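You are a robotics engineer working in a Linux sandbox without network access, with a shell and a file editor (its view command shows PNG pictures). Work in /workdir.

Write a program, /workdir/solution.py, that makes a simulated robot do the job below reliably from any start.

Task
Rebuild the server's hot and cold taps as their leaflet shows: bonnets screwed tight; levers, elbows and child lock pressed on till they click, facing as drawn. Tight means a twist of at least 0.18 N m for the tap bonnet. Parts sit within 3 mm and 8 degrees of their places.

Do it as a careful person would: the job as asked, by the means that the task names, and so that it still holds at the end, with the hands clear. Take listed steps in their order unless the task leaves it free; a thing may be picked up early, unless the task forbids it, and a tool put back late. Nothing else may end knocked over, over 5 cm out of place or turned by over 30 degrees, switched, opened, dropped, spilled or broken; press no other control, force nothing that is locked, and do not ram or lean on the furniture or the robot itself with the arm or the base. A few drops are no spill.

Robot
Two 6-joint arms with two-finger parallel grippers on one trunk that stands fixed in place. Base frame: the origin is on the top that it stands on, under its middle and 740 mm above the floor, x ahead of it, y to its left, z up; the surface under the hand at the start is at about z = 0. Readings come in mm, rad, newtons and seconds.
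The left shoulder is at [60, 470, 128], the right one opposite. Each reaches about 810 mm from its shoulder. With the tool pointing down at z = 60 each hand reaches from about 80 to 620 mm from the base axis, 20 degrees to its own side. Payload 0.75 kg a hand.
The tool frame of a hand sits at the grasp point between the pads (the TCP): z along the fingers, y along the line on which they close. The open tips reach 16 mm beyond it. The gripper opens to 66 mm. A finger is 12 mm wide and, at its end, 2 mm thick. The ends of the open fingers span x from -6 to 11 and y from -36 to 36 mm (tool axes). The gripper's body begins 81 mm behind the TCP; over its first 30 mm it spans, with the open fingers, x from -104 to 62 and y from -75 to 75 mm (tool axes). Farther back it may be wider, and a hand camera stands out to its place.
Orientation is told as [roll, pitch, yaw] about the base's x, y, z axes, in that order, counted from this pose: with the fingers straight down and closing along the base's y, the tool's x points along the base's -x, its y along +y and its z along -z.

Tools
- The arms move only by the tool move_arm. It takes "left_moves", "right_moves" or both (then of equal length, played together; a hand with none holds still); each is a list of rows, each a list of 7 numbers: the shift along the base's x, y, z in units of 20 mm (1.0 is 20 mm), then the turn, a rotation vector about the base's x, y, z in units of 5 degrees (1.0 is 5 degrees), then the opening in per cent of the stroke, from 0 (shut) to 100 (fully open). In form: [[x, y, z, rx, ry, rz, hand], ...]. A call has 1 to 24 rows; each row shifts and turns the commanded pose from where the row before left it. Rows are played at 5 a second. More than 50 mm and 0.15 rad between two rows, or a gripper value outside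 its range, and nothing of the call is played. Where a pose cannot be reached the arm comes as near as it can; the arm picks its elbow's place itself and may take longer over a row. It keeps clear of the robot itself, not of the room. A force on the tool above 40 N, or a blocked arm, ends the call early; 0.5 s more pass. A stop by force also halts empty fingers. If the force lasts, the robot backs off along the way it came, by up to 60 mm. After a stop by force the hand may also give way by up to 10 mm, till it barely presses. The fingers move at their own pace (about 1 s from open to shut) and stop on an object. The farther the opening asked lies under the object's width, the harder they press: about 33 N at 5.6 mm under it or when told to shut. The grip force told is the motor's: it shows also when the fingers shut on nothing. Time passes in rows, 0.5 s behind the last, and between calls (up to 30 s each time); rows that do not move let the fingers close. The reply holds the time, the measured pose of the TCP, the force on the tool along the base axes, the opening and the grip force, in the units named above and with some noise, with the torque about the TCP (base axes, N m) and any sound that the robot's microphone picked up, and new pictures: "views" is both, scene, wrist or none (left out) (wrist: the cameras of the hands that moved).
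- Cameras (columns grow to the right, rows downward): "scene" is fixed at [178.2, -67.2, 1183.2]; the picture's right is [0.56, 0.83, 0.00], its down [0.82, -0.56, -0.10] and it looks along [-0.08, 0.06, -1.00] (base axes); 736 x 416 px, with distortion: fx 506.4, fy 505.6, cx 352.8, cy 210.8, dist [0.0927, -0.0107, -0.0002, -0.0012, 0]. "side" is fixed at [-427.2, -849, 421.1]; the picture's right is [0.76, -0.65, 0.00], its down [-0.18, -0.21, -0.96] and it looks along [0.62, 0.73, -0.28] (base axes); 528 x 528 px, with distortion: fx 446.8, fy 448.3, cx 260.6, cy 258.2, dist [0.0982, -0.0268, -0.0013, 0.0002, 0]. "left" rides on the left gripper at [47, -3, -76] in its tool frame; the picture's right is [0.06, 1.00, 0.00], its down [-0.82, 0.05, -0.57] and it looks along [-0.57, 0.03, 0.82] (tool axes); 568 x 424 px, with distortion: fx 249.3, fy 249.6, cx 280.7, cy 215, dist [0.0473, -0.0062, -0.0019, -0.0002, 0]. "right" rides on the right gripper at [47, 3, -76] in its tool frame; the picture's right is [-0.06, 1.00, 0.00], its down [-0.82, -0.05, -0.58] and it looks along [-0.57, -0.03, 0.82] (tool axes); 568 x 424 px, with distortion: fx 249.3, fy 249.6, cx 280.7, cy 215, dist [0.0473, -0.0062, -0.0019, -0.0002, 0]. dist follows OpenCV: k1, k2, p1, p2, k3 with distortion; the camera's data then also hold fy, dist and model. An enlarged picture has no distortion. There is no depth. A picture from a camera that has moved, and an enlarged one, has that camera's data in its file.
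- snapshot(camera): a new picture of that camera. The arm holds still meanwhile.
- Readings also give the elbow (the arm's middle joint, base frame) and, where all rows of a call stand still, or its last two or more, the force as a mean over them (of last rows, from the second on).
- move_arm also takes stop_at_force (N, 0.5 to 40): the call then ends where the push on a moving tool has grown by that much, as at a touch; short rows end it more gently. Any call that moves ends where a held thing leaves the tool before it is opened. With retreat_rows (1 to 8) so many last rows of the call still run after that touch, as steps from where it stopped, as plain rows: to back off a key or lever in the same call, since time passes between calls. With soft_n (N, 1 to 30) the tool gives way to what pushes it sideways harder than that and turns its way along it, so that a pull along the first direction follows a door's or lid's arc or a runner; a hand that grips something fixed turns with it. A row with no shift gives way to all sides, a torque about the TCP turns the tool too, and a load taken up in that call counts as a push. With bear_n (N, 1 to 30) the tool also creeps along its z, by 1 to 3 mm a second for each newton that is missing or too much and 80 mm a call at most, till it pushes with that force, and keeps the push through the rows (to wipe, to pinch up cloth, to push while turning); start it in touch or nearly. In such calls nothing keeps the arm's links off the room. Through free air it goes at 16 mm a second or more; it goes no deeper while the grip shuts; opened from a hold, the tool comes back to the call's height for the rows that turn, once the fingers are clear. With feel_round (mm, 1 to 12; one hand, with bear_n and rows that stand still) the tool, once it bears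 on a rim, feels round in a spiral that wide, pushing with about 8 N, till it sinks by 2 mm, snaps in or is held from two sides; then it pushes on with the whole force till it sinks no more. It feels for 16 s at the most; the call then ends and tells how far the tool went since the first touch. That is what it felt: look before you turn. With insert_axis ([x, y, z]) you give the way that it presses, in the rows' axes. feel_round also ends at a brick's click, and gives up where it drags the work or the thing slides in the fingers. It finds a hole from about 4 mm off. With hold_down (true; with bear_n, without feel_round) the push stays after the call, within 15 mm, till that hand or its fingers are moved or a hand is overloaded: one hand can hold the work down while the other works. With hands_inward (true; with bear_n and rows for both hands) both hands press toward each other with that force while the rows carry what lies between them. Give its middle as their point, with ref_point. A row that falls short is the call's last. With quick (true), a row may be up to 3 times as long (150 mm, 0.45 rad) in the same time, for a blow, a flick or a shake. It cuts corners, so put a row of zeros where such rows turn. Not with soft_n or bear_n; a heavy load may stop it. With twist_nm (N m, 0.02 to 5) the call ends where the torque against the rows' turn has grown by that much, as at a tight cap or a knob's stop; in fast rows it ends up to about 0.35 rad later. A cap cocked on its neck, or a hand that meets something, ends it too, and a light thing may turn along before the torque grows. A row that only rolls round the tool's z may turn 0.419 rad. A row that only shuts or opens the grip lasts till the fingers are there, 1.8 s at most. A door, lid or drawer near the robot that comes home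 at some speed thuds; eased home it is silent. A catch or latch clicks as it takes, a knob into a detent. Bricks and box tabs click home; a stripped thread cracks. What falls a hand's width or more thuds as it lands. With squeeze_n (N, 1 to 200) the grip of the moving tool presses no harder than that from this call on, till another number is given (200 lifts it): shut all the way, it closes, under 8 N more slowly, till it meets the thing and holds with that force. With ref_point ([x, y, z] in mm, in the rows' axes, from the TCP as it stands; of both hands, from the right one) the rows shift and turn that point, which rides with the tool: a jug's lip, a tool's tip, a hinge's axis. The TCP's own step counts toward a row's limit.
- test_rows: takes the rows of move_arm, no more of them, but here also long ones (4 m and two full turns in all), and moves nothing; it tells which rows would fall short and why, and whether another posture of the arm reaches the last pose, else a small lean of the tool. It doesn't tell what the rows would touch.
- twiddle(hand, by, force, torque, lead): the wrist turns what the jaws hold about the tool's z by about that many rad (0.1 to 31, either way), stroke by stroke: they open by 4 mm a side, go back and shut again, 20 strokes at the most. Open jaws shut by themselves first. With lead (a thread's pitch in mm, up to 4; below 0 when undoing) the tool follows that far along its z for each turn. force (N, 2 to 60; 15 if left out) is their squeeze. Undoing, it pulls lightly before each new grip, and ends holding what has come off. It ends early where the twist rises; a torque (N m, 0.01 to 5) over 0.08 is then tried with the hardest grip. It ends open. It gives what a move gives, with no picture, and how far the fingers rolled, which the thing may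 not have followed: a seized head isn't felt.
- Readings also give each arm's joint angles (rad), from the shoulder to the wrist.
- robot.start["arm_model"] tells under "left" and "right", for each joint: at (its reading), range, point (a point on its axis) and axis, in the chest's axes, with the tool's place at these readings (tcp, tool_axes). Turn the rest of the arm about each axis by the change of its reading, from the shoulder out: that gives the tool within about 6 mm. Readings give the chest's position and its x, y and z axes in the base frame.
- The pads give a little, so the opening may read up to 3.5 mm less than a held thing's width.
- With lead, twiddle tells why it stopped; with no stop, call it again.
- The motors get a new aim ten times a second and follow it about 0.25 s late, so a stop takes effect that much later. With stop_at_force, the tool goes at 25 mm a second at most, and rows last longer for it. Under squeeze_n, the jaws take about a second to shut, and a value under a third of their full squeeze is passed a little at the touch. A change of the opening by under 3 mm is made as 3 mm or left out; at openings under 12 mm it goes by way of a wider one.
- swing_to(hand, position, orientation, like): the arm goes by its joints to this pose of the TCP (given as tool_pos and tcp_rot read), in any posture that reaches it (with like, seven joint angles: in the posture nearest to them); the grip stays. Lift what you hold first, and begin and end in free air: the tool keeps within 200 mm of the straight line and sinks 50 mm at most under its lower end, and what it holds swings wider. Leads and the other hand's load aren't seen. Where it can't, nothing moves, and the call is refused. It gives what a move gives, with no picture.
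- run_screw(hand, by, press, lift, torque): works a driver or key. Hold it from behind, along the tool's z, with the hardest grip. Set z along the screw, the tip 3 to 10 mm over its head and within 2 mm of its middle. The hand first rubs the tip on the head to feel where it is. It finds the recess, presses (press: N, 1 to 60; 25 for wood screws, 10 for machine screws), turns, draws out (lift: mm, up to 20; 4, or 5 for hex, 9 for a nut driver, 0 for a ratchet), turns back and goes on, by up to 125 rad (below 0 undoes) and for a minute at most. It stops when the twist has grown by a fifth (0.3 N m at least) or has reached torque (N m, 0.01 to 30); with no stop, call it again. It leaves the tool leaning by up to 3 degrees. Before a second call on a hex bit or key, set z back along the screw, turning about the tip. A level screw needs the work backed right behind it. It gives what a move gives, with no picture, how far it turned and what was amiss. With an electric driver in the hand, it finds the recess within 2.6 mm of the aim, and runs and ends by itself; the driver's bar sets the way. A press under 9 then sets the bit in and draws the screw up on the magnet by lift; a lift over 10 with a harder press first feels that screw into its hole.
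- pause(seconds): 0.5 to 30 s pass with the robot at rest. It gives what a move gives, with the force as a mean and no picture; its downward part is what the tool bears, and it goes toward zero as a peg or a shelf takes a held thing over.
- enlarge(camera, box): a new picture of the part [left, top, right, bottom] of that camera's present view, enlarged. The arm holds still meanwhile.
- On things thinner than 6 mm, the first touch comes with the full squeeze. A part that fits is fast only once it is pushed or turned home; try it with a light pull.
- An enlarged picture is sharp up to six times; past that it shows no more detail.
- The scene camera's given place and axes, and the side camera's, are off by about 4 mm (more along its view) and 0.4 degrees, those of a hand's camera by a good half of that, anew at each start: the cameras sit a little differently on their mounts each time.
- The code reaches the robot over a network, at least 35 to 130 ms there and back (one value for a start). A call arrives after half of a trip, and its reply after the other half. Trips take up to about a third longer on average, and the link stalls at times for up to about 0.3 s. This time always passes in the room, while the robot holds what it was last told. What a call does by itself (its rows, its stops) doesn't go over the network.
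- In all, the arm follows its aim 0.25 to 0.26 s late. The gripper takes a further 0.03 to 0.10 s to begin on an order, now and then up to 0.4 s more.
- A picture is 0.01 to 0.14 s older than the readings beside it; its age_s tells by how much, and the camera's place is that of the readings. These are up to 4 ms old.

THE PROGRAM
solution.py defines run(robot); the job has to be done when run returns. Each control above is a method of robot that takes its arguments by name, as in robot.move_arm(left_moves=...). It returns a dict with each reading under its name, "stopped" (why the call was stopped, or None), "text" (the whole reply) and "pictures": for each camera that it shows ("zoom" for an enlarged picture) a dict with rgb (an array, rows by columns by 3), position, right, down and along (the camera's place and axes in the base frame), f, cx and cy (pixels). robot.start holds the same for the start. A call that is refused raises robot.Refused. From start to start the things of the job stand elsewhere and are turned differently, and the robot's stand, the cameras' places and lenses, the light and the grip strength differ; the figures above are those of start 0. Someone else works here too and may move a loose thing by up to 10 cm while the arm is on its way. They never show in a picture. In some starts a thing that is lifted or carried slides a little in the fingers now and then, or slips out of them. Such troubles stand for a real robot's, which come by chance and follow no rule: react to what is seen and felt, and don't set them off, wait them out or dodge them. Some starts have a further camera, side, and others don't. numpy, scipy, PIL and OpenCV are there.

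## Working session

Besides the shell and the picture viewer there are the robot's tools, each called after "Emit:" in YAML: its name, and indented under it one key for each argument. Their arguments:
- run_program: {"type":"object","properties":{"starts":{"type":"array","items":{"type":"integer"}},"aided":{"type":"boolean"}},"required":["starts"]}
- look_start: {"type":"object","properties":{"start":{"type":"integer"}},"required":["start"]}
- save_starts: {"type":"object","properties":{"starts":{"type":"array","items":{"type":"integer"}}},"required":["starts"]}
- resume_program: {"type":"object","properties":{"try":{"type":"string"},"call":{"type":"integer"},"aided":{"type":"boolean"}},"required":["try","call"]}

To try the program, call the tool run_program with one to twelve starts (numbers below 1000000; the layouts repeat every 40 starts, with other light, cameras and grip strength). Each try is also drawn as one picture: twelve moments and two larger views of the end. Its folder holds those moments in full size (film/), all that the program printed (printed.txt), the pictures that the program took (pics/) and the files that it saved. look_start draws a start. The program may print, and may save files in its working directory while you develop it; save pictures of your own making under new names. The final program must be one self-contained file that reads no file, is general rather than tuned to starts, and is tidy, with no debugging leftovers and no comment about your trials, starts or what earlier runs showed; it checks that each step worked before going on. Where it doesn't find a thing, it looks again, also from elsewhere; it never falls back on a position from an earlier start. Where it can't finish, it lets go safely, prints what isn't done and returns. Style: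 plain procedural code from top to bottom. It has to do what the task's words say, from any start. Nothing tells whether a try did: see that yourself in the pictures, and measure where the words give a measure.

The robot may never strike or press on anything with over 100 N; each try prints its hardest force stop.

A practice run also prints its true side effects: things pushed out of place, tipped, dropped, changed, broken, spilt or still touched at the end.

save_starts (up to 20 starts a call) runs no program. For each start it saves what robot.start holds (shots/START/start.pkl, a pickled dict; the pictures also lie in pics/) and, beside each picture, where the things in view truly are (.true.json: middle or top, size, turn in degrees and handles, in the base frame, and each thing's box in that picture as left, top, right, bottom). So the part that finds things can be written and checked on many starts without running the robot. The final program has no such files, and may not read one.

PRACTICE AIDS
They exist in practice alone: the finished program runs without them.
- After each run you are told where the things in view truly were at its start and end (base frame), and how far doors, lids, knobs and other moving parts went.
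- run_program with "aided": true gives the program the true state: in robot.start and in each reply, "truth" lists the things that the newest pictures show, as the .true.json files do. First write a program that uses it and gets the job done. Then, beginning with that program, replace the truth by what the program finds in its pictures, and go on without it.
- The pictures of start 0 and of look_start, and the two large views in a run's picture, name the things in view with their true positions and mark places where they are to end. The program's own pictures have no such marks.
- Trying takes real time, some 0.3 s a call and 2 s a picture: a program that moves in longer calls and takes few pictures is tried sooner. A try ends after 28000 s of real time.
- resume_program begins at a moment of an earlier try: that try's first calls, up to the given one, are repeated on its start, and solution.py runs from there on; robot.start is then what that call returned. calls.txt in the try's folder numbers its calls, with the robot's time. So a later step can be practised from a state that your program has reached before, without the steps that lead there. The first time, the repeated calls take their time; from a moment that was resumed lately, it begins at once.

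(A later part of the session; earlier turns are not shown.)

```bash
cd /workdir && ls && wc -l src/*.py && cat src/a_geometry.py src/b_models.py
```

```text
__pycache__
build.py
dev.py
ds.py
exp1.py
exp10.py
exp11.py
exp12.py
exp13.py
exp14.py
exp15.py
exp16.py
exp17.py
exp18.py
exp19.py
exp2.py
exp3.py
exp4.py
exp5.py
exp6.py
exp7.py
exp8.py
exp9.py
fixm.py
harness.py
jl.py
kin.py
lagfit.py
lg.py
main.py
mont.py
partm.py
pics
runs
sf.py
sfit.py
shapefit.py
shots
solution.py
src
st12.py
start0
t1.py
t10.py
t11.py
t12.py
t13.py
t14.py
t15.py
t16.py
t17.py
t18.py
t19.py
t2.py
t20.py
t21.py
t22.py
t23.py
t24.py
t25.py
t3.py
t4.py
t5.py
t6.py
t7.py
t8.py
t9.py
tmp
vis.py
  196 src/a_geometry.py
  143 src/b_models.py
  185 src/c_vision.py
  201 src/d_arms.py
  113 src/e_room.py
   90 src/f_calibration.py
  106 src/g_finding.py
   81 src/h_planning.py
   68 src/i_handling.py
 1183 total
"""Rebuilds the server's hot and cold taps as their leaflet shows.

Things are located by fitting their outlines to the edges in pictures. The tap unit itself
serves to calibrate both arms. Lengths are in mm; a pose is a 4 x 4 matrix in the base frame.
"""
from types import SimpleNamespace as Record

import cv2
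import numpy as np
from scipy.optimize import least_squares
from scipy.spatial.transform import Rotation

inv = np.linalg.inv
norm = np.linalg.norm


# ---------------------------------------------------------------------------------- geometry

def unit(v):
    v = np.asarray(v, float)
    return v / np.maximum(norm(v, axis=-1, keepdims=True), 1e-12)


def pose_of(axes, place):
    pose = np.zeros(np.shape(axes)[:-2] + (4, 4))
    pose[..., :3, :3], pose[..., :3, 3], pose[..., 3, 3] = axes, place, 1
    return pose


def frame(place=(0, 0, 0), degrees=(0, 0, 0)):
    """The pose at a place, turned by a rotation vector in degrees."""
    return pose_of(Rotation.from_rotvec(np.radians(degrees)).as_matrix(), place)


def motion(six):
    """The pose for a shift and a rotation vector in rad."""
    return pose_of(Rotation.from_rotvec(six[..., 3:]).as_matrix(), six[..., :3])


def six_of(pose):
    turn = Rotation.from_matrix(pose[..., :3, :3]).as_rotvec()
    return np.concatenate([pose[..., :3, 3], turn], -1)


def apply(pose, points):
    return np.asarray(points, float) @ pose[:3, :3].T + pose[:3, 3]


def lifted(pose, height):
    return frame((0, 0, height)) @ pose


def angle_between(a, b):
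    return np.degrees(np.arccos(np.clip(np.sum(unit(a) * unit(b), -1), -1, 1)))


def heading(v):
    return np.degrees(np.arctan2(v[1], v[0]))


# ------------------------------------------------------------------------------------ shapes
# A shape is a list of pieces: turned bodies, boxes and drawn lines.

def turned(profile, rings=(), bore=(), at=np.eye(4)):
    """A body about z. Profile, visible rings and bore are lists of (height, radius)."""
    profile = np.array(profile, float)
    low, high, radius = profile[0, 0], profile[-1, 0], profile[:, 1].max()
    return Record(form="turned", at=at, profile=profile, rings=rings, bore=np.array(bore, float),
                  middle=np.array([0, 0, (low + high) / 2]),
                  half=np.array([radius, radius, (high - low) / 2]))


def box(half, at, rounding=0.0):
    return Record(form="box", at=at, middle=np.zeros(3), half=np.array(half, float),
                  rounding=rounding)


def drawn(points):
    return Record(form="drawn", at=np.eye(4), points=np.array(points, float))


def placed(shape, pose):
    return [Record(**{**vars(piece), "at": pose @ piece.at}) for piece in shape]


def solid(shape):
    return [piece for piece in shape if piece.form != "drawn"]


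def middle_of(shape):
    corners = np.vstack([apply(p.at, p.middle + p.half * np.array([[1], [-1]]))
                         for p in solid(shape)])
    return (corners.min(0) + corners.max(0)) / 2


def hull_points(piece):
    """Points whose convex hull is the piece, with some more along its length."""
    if piece.form == "box":
        steps = np.linspace(-1, 1, 4)
        return apply(piece.at, piece.half * np.stack(np.meshgrid(*[steps] * 3), -1).reshape(-1, 3))
    z = np.r_[piece.profile[:, 0], np.linspace(*piece.profile[[0, -1], 0], 5)][:, None]
    r, a = np.interp(z, *piece.profile.T), np.radians(np.arange(0, 360, 15))
    return apply(piece.at, np.stack([r * np.cos(a), r * np.sin(a), z + 0 * a], -1).reshape(-1, 3))


def heights_of(shape, pose):
    z = apply(pose, np.vstack([hull_points(piece) for piece in solid(shape)]))[:, 2]
    return z.min(), z.max()


def inner_points(shape):
    points = []
    for piece in solid(shape):
        steps = np.stack(np.meshgrid(*[np.linspace(-0.85, 0.85, 6)] * 3), -1).reshape(-1, 3)
        grid = apply(piece.at, piece.middle + piece.half * steps)
        points.append(grid[encloses(piece, grid)])
    return np.vstack(points)


def round_about(point, radius):
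    return point + radius * np.vstack([np.eye(3), -np.eye(3)])


def encloses(piece, points, skin=0.15):
    p = apply(inv(piece.at), points)
    if piece.form == "box":
        return distance_to(piece, points) < -skin
    z, r = p[..., 2], np.hypot(p[..., 0], p[..., 1])
    wall = np.minimum(np.interp(z - skin, *piece.profile.T), np.interp(z + skin, *piece.profile.T))
    inside = (np.abs(z - piece.middle[2]) < piece.half[2] - skin) & (r < wall - skin)
    return inside & (r > np.interp(z, *piece.bore.T) + skin) if len(piece.bore) else inside


def distance_to(piece, points):
    """Signed distance to a box, or to the cylinder round a turned body."""
    p = np.abs(apply(inv(piece.at), points) - piece.middle)
    if piece.form == "box":
        d = p - (piece.half - piece.rounding)
        return norm(np.maximum(d, 0), axis=-1) + np.minimum(d.max(-1), 0) - piece.rounding
    side, end = np.hypot(p[..., 0], p[..., 1]) - piece.half[0], p[..., 2] - piece.half[2]
    outside = np.hypot(np.maximum(side, 0), np.maximum(end, 0))
    return outside + np.minimum(np.maximum(side, end), 0)


def along_line(a, b, step):
    count = max(1, int(norm(b - a) / step))
    share = (np.arange(count) + 0.5)[:, None] / count
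    return a + (b - a) * share, np.tile(unit(b - a), (count, 1))


def edges_of(piece, eye, step):
    """Points and directions along the edges that a piece shows to an eye."""
    eye = apply(inv(piece.at), eye)
    found = [(np.zeros((0, 3)), np.zeros((0, 3)))]
    if piece.form == "drawn":
        found += [along_line(a, b, step) for a, b in zip(piece.points, piece.points[1:])]
    elif piece.form == "turned":
        for z, r in piece.rings:
            a = np.linspace(0, 2 * np.pi, max(10, int(2 * np.pi * r / step)), endpoint=False)
            c, s = np.cos(a), np.sin(a)
            found.append((np.c_[r * c, r * s, z + 0 * a], np.c_[-s, c, 0 * a]))
        for (z0, r0), (z1, r1) in zip(piece.profile, piece.profile[1:]):
            cosine = (r0 + (r1 - r0) * (eye[2] - z0) / (z1 - z0)) / max(norm(eye[:2]), 1e-6)
            if z1 - z0 > 1.2 and abs(cosine) < 1:
                for a in np.arctan2(eye[1], eye[0]) + np.arccos(cosine) * np.array([1, -1]):
                    out = np.array([np.cos(a), np.sin(a), 0])
                    found.append(along_line(out * r0 + [0, 0, z0], out * r1 + [0, 0, z1], step))
    else:
        core = np.diag(piece.half - piece.rounding)
        for i in range(3):
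            for a, b in ((1, 1), (1, -1), (-1, 1), (-1, -1)):
                u, v = a * core[(i + 1) % 3], b * core[(i + 2) % 3]
                out = unit(np.cross(core[i], u + v - eye))
                out *= np.sign(out @ (unit(u) + unit(v)))
                if piece.rounding == 0 or min(out @ u, out @ v) >= 0:
                    middle = u + v + piece.rounding * out
                    found.append(along_line(middle - core[i], middle + core[i], step))
    points, directions = (np.vstack(x) for x in zip(*found))
    return apply(piece.at, points), directions @ piece.at[:3, :3].T


def hidden_by(shape, points, eye):
    rays = unit(eye - points)
    hidden = np.zeros(len(points), bool)
    for piece in solid(shape):
        to_middle = apply(piece.at, piece.middle) - points
        nearest = np.sum(to_middle * rays, 1)
        chord = np.sqrt(np.maximum(piece.half @ piece.half - np.sum(to_middle ** 2, 1)
                                   + nearest ** 2, 0))
        ask = ~hidden & (chord > 0) & (nearest + chord > 0.4)
        first, last = np.maximum(nearest - chord, 0.4)[ask], (nearest + chord)[ask]
        steps = first[:, None] + (last - first)[:, None] * np.linspace(0, 1, 30) ** 1.5
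        samples = points[ask, None] + rays[ask, None] * steps[..., None]
        hidden[ask] = encloses(piece, samples).any(1)
    return hidden


# -------------------------------------------------------------------------------- the things
# The tap unit's frame lies on the top between the taps, with x toward the manifold and y toward
# the hot tap. A part's frame lies in the middle of its underside, turned as when it is fitted.

HOT, COLD = 1, -1
TAP_Y, POST_X, RIM_Z, MANIFOLD_Z = 48.0, 62.0, 82.0, 63.9
PEDESTAL = np.array([48.0, 0, 18])


def tap_unit():
    shape = [box((19.9, 84.85, 29.95), frame((59.9, 0, 33.95)), 5.5),
             box((64.3, 114.3, 2), frame((28.3, 0, 2)), 0.5)]
    for side in (HOT, COLD):
        y = side * TAP_Y
        label = [(45.7, 3.8), (58, 3.8), (58, 34.2), (45.7, 34.2), (45.7, 3.8)]
        shape += [
            turned([(21.5, 5.84), (34.5, 7.6), (44, 15.17), (62.1, 15.17)],
                   [(21.5, 5.84), (44, 15.17)], [(49.9, -1), (50, 10.27)], frame((0, y, 0))),
            turned([(62.15, 19.12), (65.05, 19.12)], [(62.15, 19.12), (65.05, 19.12)],
                   [(0, 10.27)], frame((0, y, 0))),
            turned([(65.05, 13.82), (81.2, 13.82), (RIM_Z, 13)], [(80.6, 10.27)],
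                   [(80.6, 10.27), (RIM_Z, 11.5)], frame((0, y, 0))),
            turned([(MANIFOLD_Z, 5.08), (74.3, 5.08)], [(MANIFOLD_Z, 5.08)], (),
                   frame((POST_X, y, 0))),
            turned([(13, 7.6), (40, 7.6)], [(40, 7.6)], (), frame((0, y, 50.75), (0, 90, 0))),
            drawn([(a, side * b, MANIFOLD_Z) for a, b in label])]
        shape += [turned([(4, 4.44), (5, 4.44)], [(5, 4.44)], (), frame((x, side * 104.25, 0)))
                  for x in (-26.35, 82.7)]
    return shape


def lever_shape(with_peg):
    shape = [turned([(0, 11), (18.8, 11)], [(0, 11), (18.8, 11)]),
             box((12, 8.95, 5.25), frame((-21, 0, 5.2)), 1.4),
             box((11.8, 12.9, 5.35), frame((-40.05, 0, 5.15)), 3.6)]
    return shape + [turned([(18.8, 3), (24.8, 3), (25.8, 2)], [(25.8, 2)])] * with_peg


def elbow_shape():
    outlet = frame((0, 0, 20.5), (0, 90, 0))
    return [turned([(0.35, 8.95), (25, 8.95), (28, 5.9)], [(0.35, 8.95), (14, 8.95), (28, 5.9)],
                   [(14, 6), (14.1, -1)]),
            turned([(7, 6.2), (28.5, 6.2)], [(28.5, 6.2)], (), outlet),
            turned([(19.85, 8.9), (22, 8.9)], [(19.85, 8.9), (22, 8.9)], (), outlet)]


UNIT = tap_unit()
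UNIT_MIDDLE = frame((30, 0, 50))

SHAPES = {
    "cup": [turned([(0, 8.4), (1.55, 9.93), (19.5, 9.93), (20, 9.5)],
                   [(1.55, 9.93), (6.15, 9.93), (19.5, 9.93), (20, 4.8), (18.45, 3.26)],
                   [(5.9, -1), (6, 3.26), (18.45, 3.26), (20, 4.8)])],
    "stem": [turned([(0, 3), (14.1, 3)], [(0, 3)]),
             turned([(14.1, 7), (16.7, 7)], [(14.1, 7), (16.7, 7)]),
             turned([(16.7, 3), (50.8, 3), (52, 1.8)], [(52, 1.8)])],
    "spring": [turned([(0.7, 6.5), (15, 6.5)], [(0.7, 6.5), (15, 6.5), (15, 5.05)], [(0, 5.05)])],
    "ring": [turned([(0.5, 18.4), (4.6, 18.4)], [(0.5, 18.4), (4.6, 18.4), (4.5, 14.05), (0.5, 14.05)],
                    [(0, 14.05)])],
    "bonnet": [turned([(0.4, 18.7), (19.5, 18.7), (19.6, 18.5), (22.4, 18.5)],
                      [(0.4, 18.7), (22.3, 18.5), (22.4, 4.05), (0.4, 14.8)],
                      [(19, 14.5), (19.1, 4.05)])],
    "elbow": elbow_shape(),
    "red lever": lever_shape(True),
    "blue lever": lever_shape(False),
    "block": [box((75, 28, 4), frame((0, 0, 4))),
              turned([(8, 16), (18, 16)], [(8, 16), (18, 16)], (), frame((48, 0, 0))),
              turned([(8, 8.5), (18, 8.5)], [(8, 8.5), (18, 8.5), (18, 3.5)], (), frame((-48, 0, 0)))],
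    "leaflet": [box((1, 210, 152), frame((76, 0, 132), (0, 30, 0)))],
    "lock": [turned([(0.1, 9), (11.6, 9), (13.6, 7)], [(0.1, 9), (11.6, 9), (13.6, 7), (0, 4.3)],
                    [(8.5, 3.3), (8.6, -1)])],
}

# The edge of a finger near its tip as the hand's camera sees it; y counts from the pad.
FINGER_EDGE = np.array([(13.35, 13.05, -9.35), (8.42, 1.65, 15.97), (8.72, 0, 15.06),
                        (-1.09, -0.1, 14.85), (-10.05, 2.43, -9.35)])
# Cuts through a finger: z, least and greatest x, inner and outer y.
FINGER_CUTS = np.array([(15.5, -1.1, 8.6, 0, 2), (-9.35, -10.05, 13.35, 2.4, 13.05),
                        (-35, -22.5, 22, 4.8, 23), (-50, -30, 30, 6, 28), (-78, -22, 22, 8, 28)])


def finger_points(points, width):
    return [(points + [0, width / 2, 0]) * [1, side, 1] for side in (1, -1)]


def hand_balls(width):
    """Balls (x, y, z, radius, margin) in the tool frame that cover the hand."""
    balls = []
    for z in (14.6, 12, 8.5, 4, -2, -9, -18, -30, -45, -64):
        low, high, inner, outer = (np.interp(-z, -FINGER_CUTS[:, 0], c) for c in FINGER_CUTS.T[1:])
        r = (outer - inner) / 2
        for x in np.linspace(low + r, high - r, 3):
            balls += [(x, side * (width / 2 + inner + r), z, r, (15 - z) / 25) for side in (1, -1)]
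    balls += [(x, y, -90, 14, 4) for x in (-12, 12) for y in np.linspace(-64, 64, 8)]
    balls += [(x, y, z, 16, 5) for x, z in ((-92, -110), (-71, -123)) for y in (-8, 8)]
    balls += [(51, 0, -82, 12, 4), (33, 0, -84, 8, 4), (-45, 0, -122, 16, 5), (-8, 0, -115, 28, 5),
              (0, 0, -150, 32, 6), (0, 0, -195, 42, 8)]
    return np.array(balls)


PINCH = np.array([3.7, 0, 14.0])
ALL_ROUND = range(0, 360, 15)


def kind(count, colour, rests, holds, seat, mouth, let_go, squeeze, **more):
    """colour: the range of its lightness, chroma and hue.
    rests: the ways it can rest on a top, as turns about its x, y and z; the usual ones lead.
    holds: (point between the pads, width, turns of the closing line from y) in the part's frame.
    seat, mouth, let_go: its underside's height when home, at the first touch and when released.
    """
    usual = dict(usual=1, x=0.0, round=True, soft=False, stir=0.6, top=None)
    return Record(count=count, colour=np.array(colour), rests=rests, holds=holds, seat=seat,
                  mouth=mouth, let_go=let_go, squeeze=squeeze, **{**usual, **more})


def lever_kind(colour, tilt):
    return kind(1, colour, [UPRIGHT, (180, -tilt, 0), (90, 0, -2.5), (-90, 0, 2.5)],
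                [((0, 0, 9), 22, (-15, 0, 15, 165, 180, 195))], 95, 108.2, 99, 15,
                round=False, top=(18.8, 13))


UPRIGHT, LYING, INVERTED = (0, 0, 0), (0, 90, 0), (180, 0, 0)
ANY_HUE = (-180, 540)
KINDS = {
    "cup": kind(2, [(15, 101), (12, 150), (160, 215)], [UPRIGHT, LYING, INVERTED],
                [((0, 0, 15), 19.8, ALL_ROUND)], 50, RIM_Z, 73, 5, soft=True, stir=1.2),
    "stem": kind(2, [(0, 72), (0, 19), ANY_HUE], [UPRIGHT, (0, 96.7, 0)],
                 [((0, 0, 32), 6, ALL_ROUND)], 56, 70, 60, 10),
    "spring": kind(2, [(0, 101), (0, 24), ANY_HUE], [UPRIGHT, LYING],
                   [((0, 0, 9.5), 12.6, ALL_ROUND)], 72.7, 108, 90, 8, usual=2),
    "ring": kind(2, [(0, 55), (0, 15), ANY_HUE], [UPRIGHT],
                 [((0, 0, -4.5), 36.8, ALL_ROUND)], 66, RIM_Z, 76, 200),
    "bonnet": kind(2, [(55, 101), (0, 21), ANY_HUE], [UPRIGHT, LYING, INVERTED],
                   [((0, 0, 12), 37, ALL_ROUND)], 77, 88, 78, 12),
    "elbow": kind(2, [(15, 90), (46, 150), (39, 68)], [(90, 0, -5.3), (-90, 0, 5.3), UPRIGHT],
                  [((0, 0, 15), 18, (0, 180)), ((9.9, 0, 20.35), 37.8, (90, 270))],
                  64, 76, 67, 6, usual=2, x=POST_X, round=False, soft=True, top=(28, 0)),
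    "red lever": lever_kind([(15, 95), (22, 150), (5, 43)], 18),
    "blue lever": lever_kind([(10, 101), (11, 150), (240, 305)], 12.5),
    "lock": kind(1, [(45, 101), (14, 150), (88, 120)], [UPRIGHT, LYING, INVERTED],
                 [((0, 0, 6.5), 18, ALL_ROUND)], 114, 121, 117, 12, top=(13.6, 0)),
}
```

```bash
cd /workdir && cat src/c_vision.py
```

```text
# ---------------------------------------------------------------------------------- pictures

def camera_pose(picture):
    u, _, v = np.linalg.svd(np.array([picture["right"], picture["down"], picture["along"]]).T)
    return pose_of(u @ v, picture["position"])


def make_view(picture, pose=None):
    """An undistorted picture in Lab colours, with its camera and a mask of what to ignore."""
    rgb, f = picture["rgb"], picture["f"]
    centre = np.array([picture["cx"], picture["cy"]])
    mask = np.zeros(rgb.shape[:2], np.uint8)
    if "dist" in picture:
        given = np.array([[f, 0, centre[0]], [0, picture.get("fy", f), centre[1]], [0, 0, 1]])
        square = np.array([[f, 0, centre[0]], [0, f, centre[1]], [0, 0, 1]])
        x, y = cv2.initUndistortRectifyMap(given, np.array(picture["dist"], float), None, square,
                                           rgb.shape[1::-1], cv2.CV_32FC1)
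        rgb = cv2.remap(rgb, x, y, cv2.INTER_LINEAR, None, cv2.BORDER_REPLICATE)
        mask = cv2.remap(mask, x, y, cv2.INTER_NEAREST, None, cv2.BORDER_CONSTANT, 1)
    smooth = cv2.GaussianBlur(rgb.astype(np.float32) / 255, (0, 0), 0.8)
    return Record(rgb=rgb, lab=cv2.cvtColor(smooth, cv2.COLOR_RGB2Lab), f=f, centre=centre,
                  pose=camera_pose(picture) if pose is None else pose, size=rgb.shape[1::-1],
                  mask=mask, responses={})


def pixels(view, points):
    p = apply(inv(view.pose), points)
    return p[..., :2] / np.maximum(p[..., 2:], 1.0) * view.f + view.centre


def on_plane(view, pixel, height):
    """Where the ray through a pixel meets a level plane."""
    ray = view.pose[:3, :3] @ np.r_[(np.asarray(pixel) - view.centre) / view.f, 1]
    return view.pose[:3, 3] + ray * (height - view.pose[2, 3]) / min(ray[2], -1e-3)


def in_sight(view, points):
    u = pixels(view, points)
    seen = (u > 3).all(1) & (u < np.array(view.size) - 4).all(1)
    seen[seen] = view.mask[u[seen, 1].astype(int), u[seen, 0].astype(int)] == 0
    return seen


def mask_out(view, points, margin):
    """Ignores the convex hull of some points, widened by a margin in pixels."""
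    hull = cv2.convexHull(np.clip(pixels(view, points), -9000, 9000).astype(np.int32))
    cv2.fillConvexPoly(view.mask, hull, 1)
    cv2.polylines(view.mask, [hull], True, 1, 2 * int(np.ceil(margin)) + 1)


def outline(view, shape, pose, step, screens=()):
    """The visible edge points of a shape and their directions, in the shape's frame."""
    eye = apply(inv(pose), view.pose[:3, 3])
    points, directions = (np.vstack(x) for x in zip(*(edges_of(p, eye, step) for p in shape)))
    seen = in_sight(view, apply(pose, points))
    seen[seen] = ~hidden_by(shape + placed(screens, inv(pose)), points[seen], eye)
    return points[seen], directions[seen]


def pixel_normals(view, pose, points, directions):
    u = pixels(view, apply(pose, points))
    t = unit(pixels(view, apply(pose, points + 0.05 * directions)) - u)
    return u, np.c_[-t[:, 1], t[:, 0]]


def nearest_edges(view, u, normals, width):
    """For each pixel the offset along its normal to the likeliest edge, and a weight."""
    pitch = max(0.5, width / 5)
    offsets = np.arange(-16, 17) * pitch
    image = view.lab if pitch < 1.3 else cv2.GaussianBlur(view.lab, (0, 0), 0.6 * pitch)
    profile = 0
    for aside in (-1.5, 0, 1.5):
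        start = u + aside * np.c_[normals[:, 1], -normals[:, 0]]
        at = (start[:, None] + offsets[:, None] * normals[:, None]).astype(np.float32)
        profile += cv2.remap(image, at, None, cv2.INTER_LINEAR, None, cv2.BORDER_REPLICATE) / 3
    slope = norm(profile[:, 2:] - profile[:, :-2], axis=2) / (2 * min(pitch, 1.3))
    before, here, after, offsets = slope[:, :-2], slope[:, 1:-1], slope[:, 2:], offsets[2:-2]
    score = (here >= before) * (here >= after) * np.minimum(here, 12)
    score = score * np.exp(-0.5 * (offsets / (1.5 * width)) ** 2)
    best = np.arange(len(u)), score.argmax(1)
    a, b, c = before[best], here[best], after[best]
    fine = np.clip(0.5 * (a - c) / np.minimum(a - 2 * b + c, -1e-6), -0.5, 0.5)
    return offsets[best[1]] + pitch * fine, (score[best] > 0) * b ** 2 / (b ** 2 + 1.5 ** 2)


def fit(view, shape, pose, about, spread, start=None, widths=(6, 4, 2.5, 1.5, 1, 1), step=1.0,
        screens=()):
    """Moves a shape from its expected pose till its outline lies on the picture's edges.

    The spread (3 x mm, 3 x degrees) tells how well that pose is known, along and round the axes
    of the frame `about`. The quality is the share of the outline that found an edge.
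    """
    local = inv(about) @ pose
    shape = placed(shape, local)
    now = about if start is None else start @ inv(local)
    prior = np.diag(np.r_[spread[:3], np.radians(spread[3:])] ** -2.0)
    for i, width in enumerate(widths):
        if i % 2 == 0 or i == len(widths) - 1:
            points, directions = outline(view, shape, now, step, screens)
        if len(points) < 8:
            return Record(pose=pose, quality=0.0, count=0, covariance=inv(prior))
        u, normals = pixel_normals(view, now, points, directions)
        offset, weight = nearest_edges(view, u, normals, width)
        seen_from = inv(view.pose) @ now
        p = apply(seen_from, points)
        pull = np.c_[normals, -np.sum(normals * p[:, :2], 1) / p[:, 2]] * view.f / p[:, 2:]
        pull = pull @ seen_from[:3, :3]
        jacobian = np.c_[pull, np.cross(points, pull)]
        so_far, x = six_of(inv(about) @ now), np.zeros(6)
        for scale in (width, width, width / 2, width / 2, width / 2):
            w = weight / (1 + ((offset - jacobian @ x) / scale) ** 2) ** 2 / (2 * width ** 2)
            information = jacobian.T @ (jacobian * w[:, None]) + prior
            x = np.linalg.solve(information, jacobian.T @ (w * offset) - prior @ so_far)
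        now = now @ motion(x)
    quality = float(np.mean(weight * np.exp(-0.5 * (offset - jacobian @ x) ** 2)))
    return Record(pose=now @ local, quality=quality, count=len(points),
                  covariance=inv(information))


def edge_responses(view, shrink):
    """How much each pixel of the shrunk picture looks like an edge, for eight directions."""
    if shrink not in view.responses:
        image = cv2.resize(view.lab, None, fx=1 / shrink, fy=1 / shrink,
                           interpolation=cv2.INTER_AREA)
        gx, gy = cv2.Sobel(image, -1, 1, 0) / 8, cv2.Sobel(image, -1, 0, 1) / 8
        xx, xy, yy = (gx * gx).sum(2), (gx * gy).sum(2), (gy * gy).sum(2)
        layers = []
        for a in np.arange(8) * np.pi / 8:
            c, s = float(np.cos(a)), float(np.sin(a))
            energy = np.maximum(c * c * xx + 2 * c * s * xy + s * s * yy, 0)
            r = (energy / (xx + yy + 1e-6)) ** 4 * energy / (energy + 9)
            layers.append(cv2.GaussianBlur(r, (0, 0), 0.9) - 0.7 * cv2.GaussianBlur(r, (0, 0), 5))
        view.responses[shrink] = np.array(layers)
    return view.responses[shrink]


def best_shift(view, shape, pose, reach, shrink, step, screens=()):
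    """Slides an outline over the picture by up to `reach` pixels: best score and its shift."""
    points, directions = outline(view, shape, pose, step, screens)
    if len(points) < 8:
        return 0.0, np.zeros(2)
    u, normals = pixel_normals(view, pose, points, directions)
    n = int(reach / shrink) + 1
    padded = np.pad(edge_responses(view, shrink), ((0, 0), (n, n + 1), (n, n + 1)))
    layer = np.round(np.arctan2(normals[:, 1], normals[:, 0]) / np.pi * 8).astype(int) % 8
    corner = np.round((u + 0.5) / shrink - 0.5).astype(int)
    score = sum(padded[k, y:y + 2 * n + 1, x:x + 2 * n + 1] for k, (x, y) in zip(layer, corner))
    y, x = np.unravel_index(score.argmax(), score.shape)
    return float(score.max()) / (len(points) + 10), shrink * np.array([x - n, y - n], float)


def swung(view, pose, point, shift):
    """A pose turned about the camera so that a point of it moves by some pixels."""
    eye = view.pose[:3, 3]
    ray = view.pose[:3, :3] @ np.r_[(pixels(view, point) + shift - view.centre) / view.f, 1]
    turn = np.degrees(np.cross(unit(point - eye), unit(ray)))
    return frame(eye, turn) @ frame(-eye) @ pose


def slid(view, pose, point, shift):
    """A pose shifted level so that a point of it moves by some pixels."""
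    return frame(on_plane(view, pixels(view, point) + shift, point[2]) - point) @ pose



def scale_at(view, point):
    """Pixels to the mm."""
    return view.f / max(apply(inv(view.pose), point)[2], 30.0)


def locate(view, shape, poses, reach, grain, spread, screens=(), keep=2):
    """The best fit of a shape within some reach of any of some poses; grain is the search's step."""
    centre, trials = middle_of(shape), []
    for pose in poses:
        middle = apply(pose, centre)
        scale = scale_at(view, middle)
        shrink = int(np.clip(round(grain * scale), 1, 6))
        score, shift = best_shift(view, shape, pose, reach * scale, shrink, 1.5 * grain, screens)
        trials.append((score, slid(view, pose, middle, shift), shrink))
    trials.sort(key=lambda trial: -trial[0])
    fits = [fit(view, shape, pose, frame(apply(pose, centre)), spread, None,
                np.maximum(shrink * np.array([2, 1.5, 1, 0.6, 0, 0]), 1), grain, screens)
            for _, pose, shrink in trials[:keep]]
    return max(fits, key=lambda found: found.quality)
```

```bash
cd /workdir && cat src/d_arms.py src/e_room.py
```

```text
# -------------------------------------------------------------------------------------- arms
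# Joint angles q are the true ones, counted alike for both arms; a reading is q - offsets.

HANDS = ("left", "right")
FINGERS_DOWN = np.diag([-1.0, 1.0, -1.0])
LOWEST = np.array([-2.4, -1.6, 0.3, -2.3, 0.3, -2.9])
HIGHEST = np.array([2.4, 1.17, 2.85, 2.3, 2.12, 2.9])
FRICTION = np.array([2.2, 3.5, 7.0, 1.5, 2.5, 2.0]) / 1000
STROKE = 66.0


def read_pose(reply, hand):
    axes = Rotation.from_euler("xyz", reply[hand + "_tcp_rot"]).as_matrix() @ FINGERS_DOWN
    return pose_of(axes, reply[hand + "_tool_pos"])


def arm_links(arm, q):
    """The tool's pose, the elbow and the wrist for one or many sets of joint angles."""
    swing, rise = q[..., 0], q[..., 1] + arm.bend
    elbow = arm.shoulder + arm.upper * np.stack(
        [np.cos(swing) * np.sin(rise), np.sin(swing) * np.sin(rise), np.cos(rise)], -1)
    forearm = Rotation.from_euler("ZY", np.stack([swing, q[..., 1] + q[..., 2] - np.pi / 2], -1))
    wrist = elbow + arm.fore * forearm.apply([1, 0, 0])
    axes = (forearm * Rotation.from_euler("XYX", q[..., 3:])).as_matrix()
    axes = axes[..., [2, 1, 0]] * [-1, 1, 1]
    return pose_of(axes, wrist + arm.tool * axes[..., 2]), elbow, wrist


def tool_pose(arm, q):
    return arm_links(arm, q)[0]


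def joints_for(arm, pose):
    """Joint angles for one or many poses; too far a pose gets the arm stretched straight."""
    wrist = pose[..., :3, 3] - arm.tool * pose[..., :3, 2] - arm.shoulder
    far = norm(wrist, axis=-1)
    upper, fore = arm.upper, arm.fore
    at_shoulder = np.arccos(np.clip((far ** 2 + upper ** 2 - fore ** 2) / (2 * far * upper), -1, 1))
    at_elbow = np.arccos(np.clip((upper ** 2 + fore ** 2 - far ** 2) / (2 * upper * fore), -1, 1))
    swing = np.arctan2(wrist[..., 1], wrist[..., 0])
    shoulder = np.arccos(wrist[..., 2] / far) - at_shoulder - arm.bend
    elbow = np.pi - at_elbow + arm.bend
    forearm = Rotation.from_euler("ZY", np.stack([swing, shoulder + elbow - np.pi / 2], -1))
    hand = Rotation.from_matrix((pose[..., :3, :3] * [-1, 1, 1])[..., [2, 1, 0]])
    return np.concatenate([np.stack([swing, shoulder, elbow], -1),
                           (forearm.inv() * hand).as_euler("XYX")], -1)


def in_range(arm, q):
    q = q - arm.offsets
    return ((q > LOWEST) & (q < HIGHEST)).all(-1)


def make_arm(start, hand):
    model = start["arm_model"][hand]
    shoulder, elbow, wrist = np.array(model["point"])[[1, 3, 5]]
    upper = elbow - shoulder
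    out = np.cross(model["axis"][1], [0, 0, 1])
    picture = start["pictures"][hand]
    read = read_pose(start, hand)
    arm = Record(hand=hand, side=np.sign(shoulder[1]),
                 shoulder=shoulder + np.round(start["chest position"]), upper=norm(upper),
                 bend=np.arctan2(upper @ out, upper[2]) - model["at"][1],
                 fore=norm(wrist - elbow), tool=norm(model["tcp"] - wrist),
                 offsets=np.zeros(6), given_mount=inv(read) @ camera_pose(picture),
                 lens=make_view(picture), order=read, order_known=False, opening=STROKE,
                 lag=np.zeros(6))
    arm.mount = arm.given_mount
    return arm


def take_readings(job, reply):
    job.reply = reply
    for arm in job.arms:
        arm.q = joints_for(arm, read_pose(reply, arm.hand)) + arm.offsets
        arm.pose = tool_pose(arm, arm.q)
        arm.width = reply[arm.hand + "_width"]
    return reply


def drag(arm, q):
    """How far the joints' orders lie beyond them: a part for weight, and a part for friction."""
    pose, _, wrist = arm_links(arm, q)
    wrist, tool = (norm(p[..., :2] - arm.shoulder[:2], axis=-1) for p in (wrist, pose[..., :3, 3]))
    weight, friction = np.zeros(np.shape(q)), np.zeros(np.shape(q)) + FRICTION
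    weight[..., 1] = 0.001 - 2.45e-5 * (wrist + tool)
    weight[..., 2] = -0.0045 - 6e-5 * (tool - wrist)
    friction[..., 1] += 1.6e-5 * (wrist + tool)
    return weight + arm.lag, friction


def orders_for(arm, path):
    """Joint orders that lead along a path although each joint sticks within a band of friction."""
    orders, rest, sense = [], arm.q, np.zeros(6)
    for q, weight, friction in zip(path, *drag(arm, np.array(path))):
        moves = np.abs(q - rest) > 7e-4
        sense = np.where(moves, np.sign(q - rest), sense)
        rest = np.where(moves, q, rest)
        orders.append(q - arm.offsets + weight + sense * friction)
    return np.array(orders), sense


def play(job, arm, poses, **options):
    """Orders a run of poses, one a row. Tells whether it was played to its end."""
    rows, last = [], arm.order
    for pose in poses:
        shift = pose[:3, 3] - last[:3, 3]
        turn = Rotation.from_matrix(pose[:3, :3] @ last[:3, :3].T).as_rotvec()
        count = int(max(norm(shift) / 48, norm(turn) / 0.145)) + 1
        row = np.r_[shift / 20 / count, np.degrees(turn) / 5 / count, arm.opening / STROKE * 100]
        rows += [[float(x) for x in row]] * count
        last = pose
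    for first in range(0, len(rows), 24):
        reply = job.robot.move_arm(**{arm.hand + "_moves": rows[first:first + 24]}, **options)
        take_readings(job, reply)
        if "commanded pose is now the measured one" in reply["text"]:
            arm.order = read_pose(reply, arm.hand)
            return False
        if reply["stopped"] or "out of reach" in reply["text"]:
            guess_order(arm)
            return False
    arm.order = last
    return True


def resting_order(arm):
    return tool_pose(arm, arm.q - arm.offsets + drag(arm, arm.q)[0])


def guess_order(arm):
    """After a call that moved the ordered pose by itself, it is known only roughly."""
    arm.order, arm.order_known = resting_order(arm), False


def renew_order(job, arm):
    """In free air, sets the ordered pose anew."""
    order = resting_order(arm)
    angles = Rotation.from_matrix(order[:3, :3] @ FINGERS_DOWN).as_euler("xyz")
    try:
        take_readings(job, job.robot.swing_to(
            hand=arm.hand, position=order[:3, 3].tolist(), orientation=angles.tolist(),
            like=job.reply[arm.hand + "_joint angles"]))
        arm.order, arm.order_known = order, True
    except job.robot.Refused:
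        pass


def follow(job, arm, path, free=True, **options):
    """Moves through a list of joint angles, one a row."""
    orders, sense = orders_for(arm, path)
    done = play(job, arm, tool_pose(arm, orders), **options)
    if done and free:
        arm.lag = np.clip(arm.lag + 0.35 * np.abs(sense) * (path[-1] - arm.q), -0.03, 0.03)
    return done


def straight(start, goal, step, degrees=7.0):
    """Poses along the straight line, without its start."""
    shift = goal[:3, 3] - start[:3, 3]
    turn = Rotation.from_matrix(goal[:3, :3] @ start[:3, :3].T).as_rotvec()
    count = int(max(norm(shift) / step, np.degrees(norm(turn)) / degrees)) + 1
    share = np.arange(1, count + 1)[:, None] / count
    return pose_of(Rotation.from_rotvec(turn * share).as_matrix() @ start[:3, :3],
                   start[:3, 3] + shift * share)


def glide(job, arm, goal, step=15.0, **options):
    """Moves the tool straight to a pose."""
    return follow(job, arm, joints_for(arm, straight(arm.pose, goal, step)), **options)


def set_grip(job, arm, opening, **options):
    arm.opening = float(np.clip(opening, 0, STROKE))
    return play(job, arm, [resting_order(arm)], **options)


def hand_view(job, arm, points=None, most=4.0):
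    """A picture from the hand's camera, enlarged as far as still shows some points."""
    lens = arm.lens
    lens.pose = arm.pose @ arm.mount
    u = np.array([(0, 0), lens.size]) if points is None else pixels(lens, points)
    view = make_view(take_picture(job, arm.hand, lens, u, most), lens.pose)
    for cuts in (FINGER_CUTS[:2], FINGER_CUTS[1:3], FINGER_CUTS[2:4]):
        corners = np.array([(c[i], c[j], c[0]) for c in cuts for i in (1, 2) for j in (3, 4)])
        for finger in finger_points(corners, arm.width):
            mask_out(view, apply(arm.pose, finger), 2 + view.f / (150 if cuts[0, 0] > 0 else 50))
    return view


def take_picture(job, camera, lens, u, most):
    """The part of a camera's view that holds the pixels u."""
    size = np.array(lens.size, float)
    low, high = np.clip(u.min(0), 0, size), np.clip(u.max(0), 0, size)
    share = max(((high - low) / size).max(), 1 / most)
    if share > 0.9:
        return job.robot.snapshot(camera=camera)["pictures"][camera]
    corner = np.clip((low + high - share * size) / 2, 0, size - share * size)
    window = [int(round(x)) for x in np.r_[corner, corner + share * size]]
    return job.robot.enlarge(camera=camera, box=window)["pictures"]["zoom"]


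# ---------------------------------------------------------------------------- keeping clear

def robot_body(job):
    pieces = [turned([(0, 48), (62, 48)]), turned([(62, 38), (105, 38)]),
              turned([(0, 22), (700, 22)], at=frame((0, 0, 95), (0, -20, 0)))]
    for arm in job.arms:
        foot = frame(arm.shoulder * [1, 1, 0])
        pieces += placed([turned([(0, 103), (22, 103)]), turned([(22, 68), (165, 68)]),
                          box((60, 60, 28), frame((-125, 0, 28)))], foot)
    return pieces


def obstacles(job, without=()):
    """Pieces that the arms keep clear of, each with its margin."""
    found = [(piece, 8.0) for piece in robot_body(job)]
    if job.unit is not None:
        found += [(piece, 0.5) for piece in placed(UNIT, job.unit) if piece.form != "drawn"]
    for thing in job.things:
        if not any(thing is other for other in without):
            found += [(piece, thing.doubt) for piece in placed(SHAPES[thing.kind], thing.pose)]
    return found


def clearance(job, arm, q, width, without=(), load=()):
    """The least room round hand, forearm and load, less the margins, for rows of joint angles."""
    poses, elbow, wrist = arm_links(arm, q)
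    balls = np.vstack([hand_balls(width)] + list(load))
    centres = np.einsum("nij,mj->nmi", poses[:, :3, :3], balls[:, :3]) + poses[:, None, :3, 3]
    share = np.linspace(0.15, 1, 6)[:, None]
    centres = np.concatenate([centres, wrist[:, None] + (elbow - wrist)[:, None] * share], 1)
    radii = np.r_[balls[:, 3] + balls[:, 4], np.full(6, 48.0)]
    room = np.minimum((centres[..., 2] - radii).min(1) - 0.5, 30.0)
    for piece, margin in obstacles(job, without):
        near = norm(centres - apply(piece.at, piece.middle), axis=-1) < norm(piece.half) + radii + 40
        rows, columns = np.nonzero(near)
        gaps = distance_to(piece, centres[rows, columns]) - radii[columns] - margin
        np.minimum.at(room, rows, gaps)
    return room


def load_balls(shape, held):
    """Balls in the tool frame that cover a held part."""
    return [[*apply(held @ piece.at, piece.middle), norm(piece.half), 2] for piece in shape]


def joint_line(arm, a, b, step=40.0, angle=0.125):
    """Rows that lead from one set of joint angles to another."""
    poses = tool_pose(arm, np.linspace(a, b, 9))
    length = norm(np.diff(poses[:, :3, 3], axis=0), axis=1).max() * 8
    turn = norm(six_of(inv(poses[:-1]) @ poses[1:])[:, 3:], axis=1).max() * 8
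    return np.linspace(a, b, int(max(length / step, turn / angle)) + 2)[1:]


def raised(arm, q, height):
    """A posture with the tool over its present place, or drawn back, at least at some height."""
    pose = tool_pose(arm, q)
    if pose[2, 3] >= height:
        return q
    inward = unit((arm.shoulder - pose[:3, 3]) * [1, 1, 0])
    for back in np.arange(0, 200, 5.0):
        higher = joints_for(arm, frame(inward * back + [0, 0, height - pose[2, 3]]) @ pose)
        if higher[2] > min(q[2] - 0.05, 0.5):
            break
    return np.clip(higher, LOWEST + arm.offsets, HIGHEST + arm.offsets)


def drawn_in(arm, swing):
    """The posture in which an arm waits, high and near its shoulder."""
    return np.array([swing, -0.42, 1.8, 0, 1.76, 0])


def travel(job, arm, goal, width=None, load=(), without=()):
    """Goes to some joint angles over whatever stands in the way, and arrives moving down."""
    width = arm.opening if width is None else width
    if not arm.order_known:
        renew_order(job, arm)
    ends = clearance(job, arm, np.array([arm.q, goal]), width, without, load)
    lowest = max(arm.pose[2, 3], tool_pose(arm, goal)[2, 3]) + 15
    best = None
    for height, inward in [(lowest, 0), (110, 0), (150, 0), (190, 0), (250, 0), (330, 0),
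                           (190, 1), (330, 1)]:
        corners = [raised(arm, q, max(height, lowest)) for q in (arm.q, goal)]
        if inward:
            corners[1:1] = [drawn_in(arm, arm.q[0]), drawn_in(arm, goal[0])]
        corners = [arm.q] + corners + [goal]
        legs = [joint_line(arm, a, b, 12.0) for a, b in zip(corners, corners[1:])]
        rooms = [clearance(job, arm, leg, width, without, load).min() for leg in legs]
        spare = min(rooms[0] - min(ends[0] - 2, 0), rooms[-1] - min(ends[1] - 2, 0),
                    min(rooms[1:-1]) - 14)
        if best is None or spare > best[0]:
            best = spare, corners
        if spare >= 0:
            break
    corners = best[1]
    path = [joint_line(arm, a, b) for a, b in zip(corners[:-2], corners[1:-1])
            if np.abs(a - b).max() > 1e-3]
    arm.opening = width
    return follow(job, arm, np.vstack(path + [joint_line(arm, corners[-2], goal, 20.0)]))


def park(job, arm):
    goal = drawn_in(arm, 0.3 * arm.side)
    if np.abs(arm.q - goal).max() > 0.1:
        travel(job, arm, goal)


def take_turn(job, arm):
    """Only one arm works at a time."""
    for other in job.arms:
        if other is not arm:
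            park(job, other)
```

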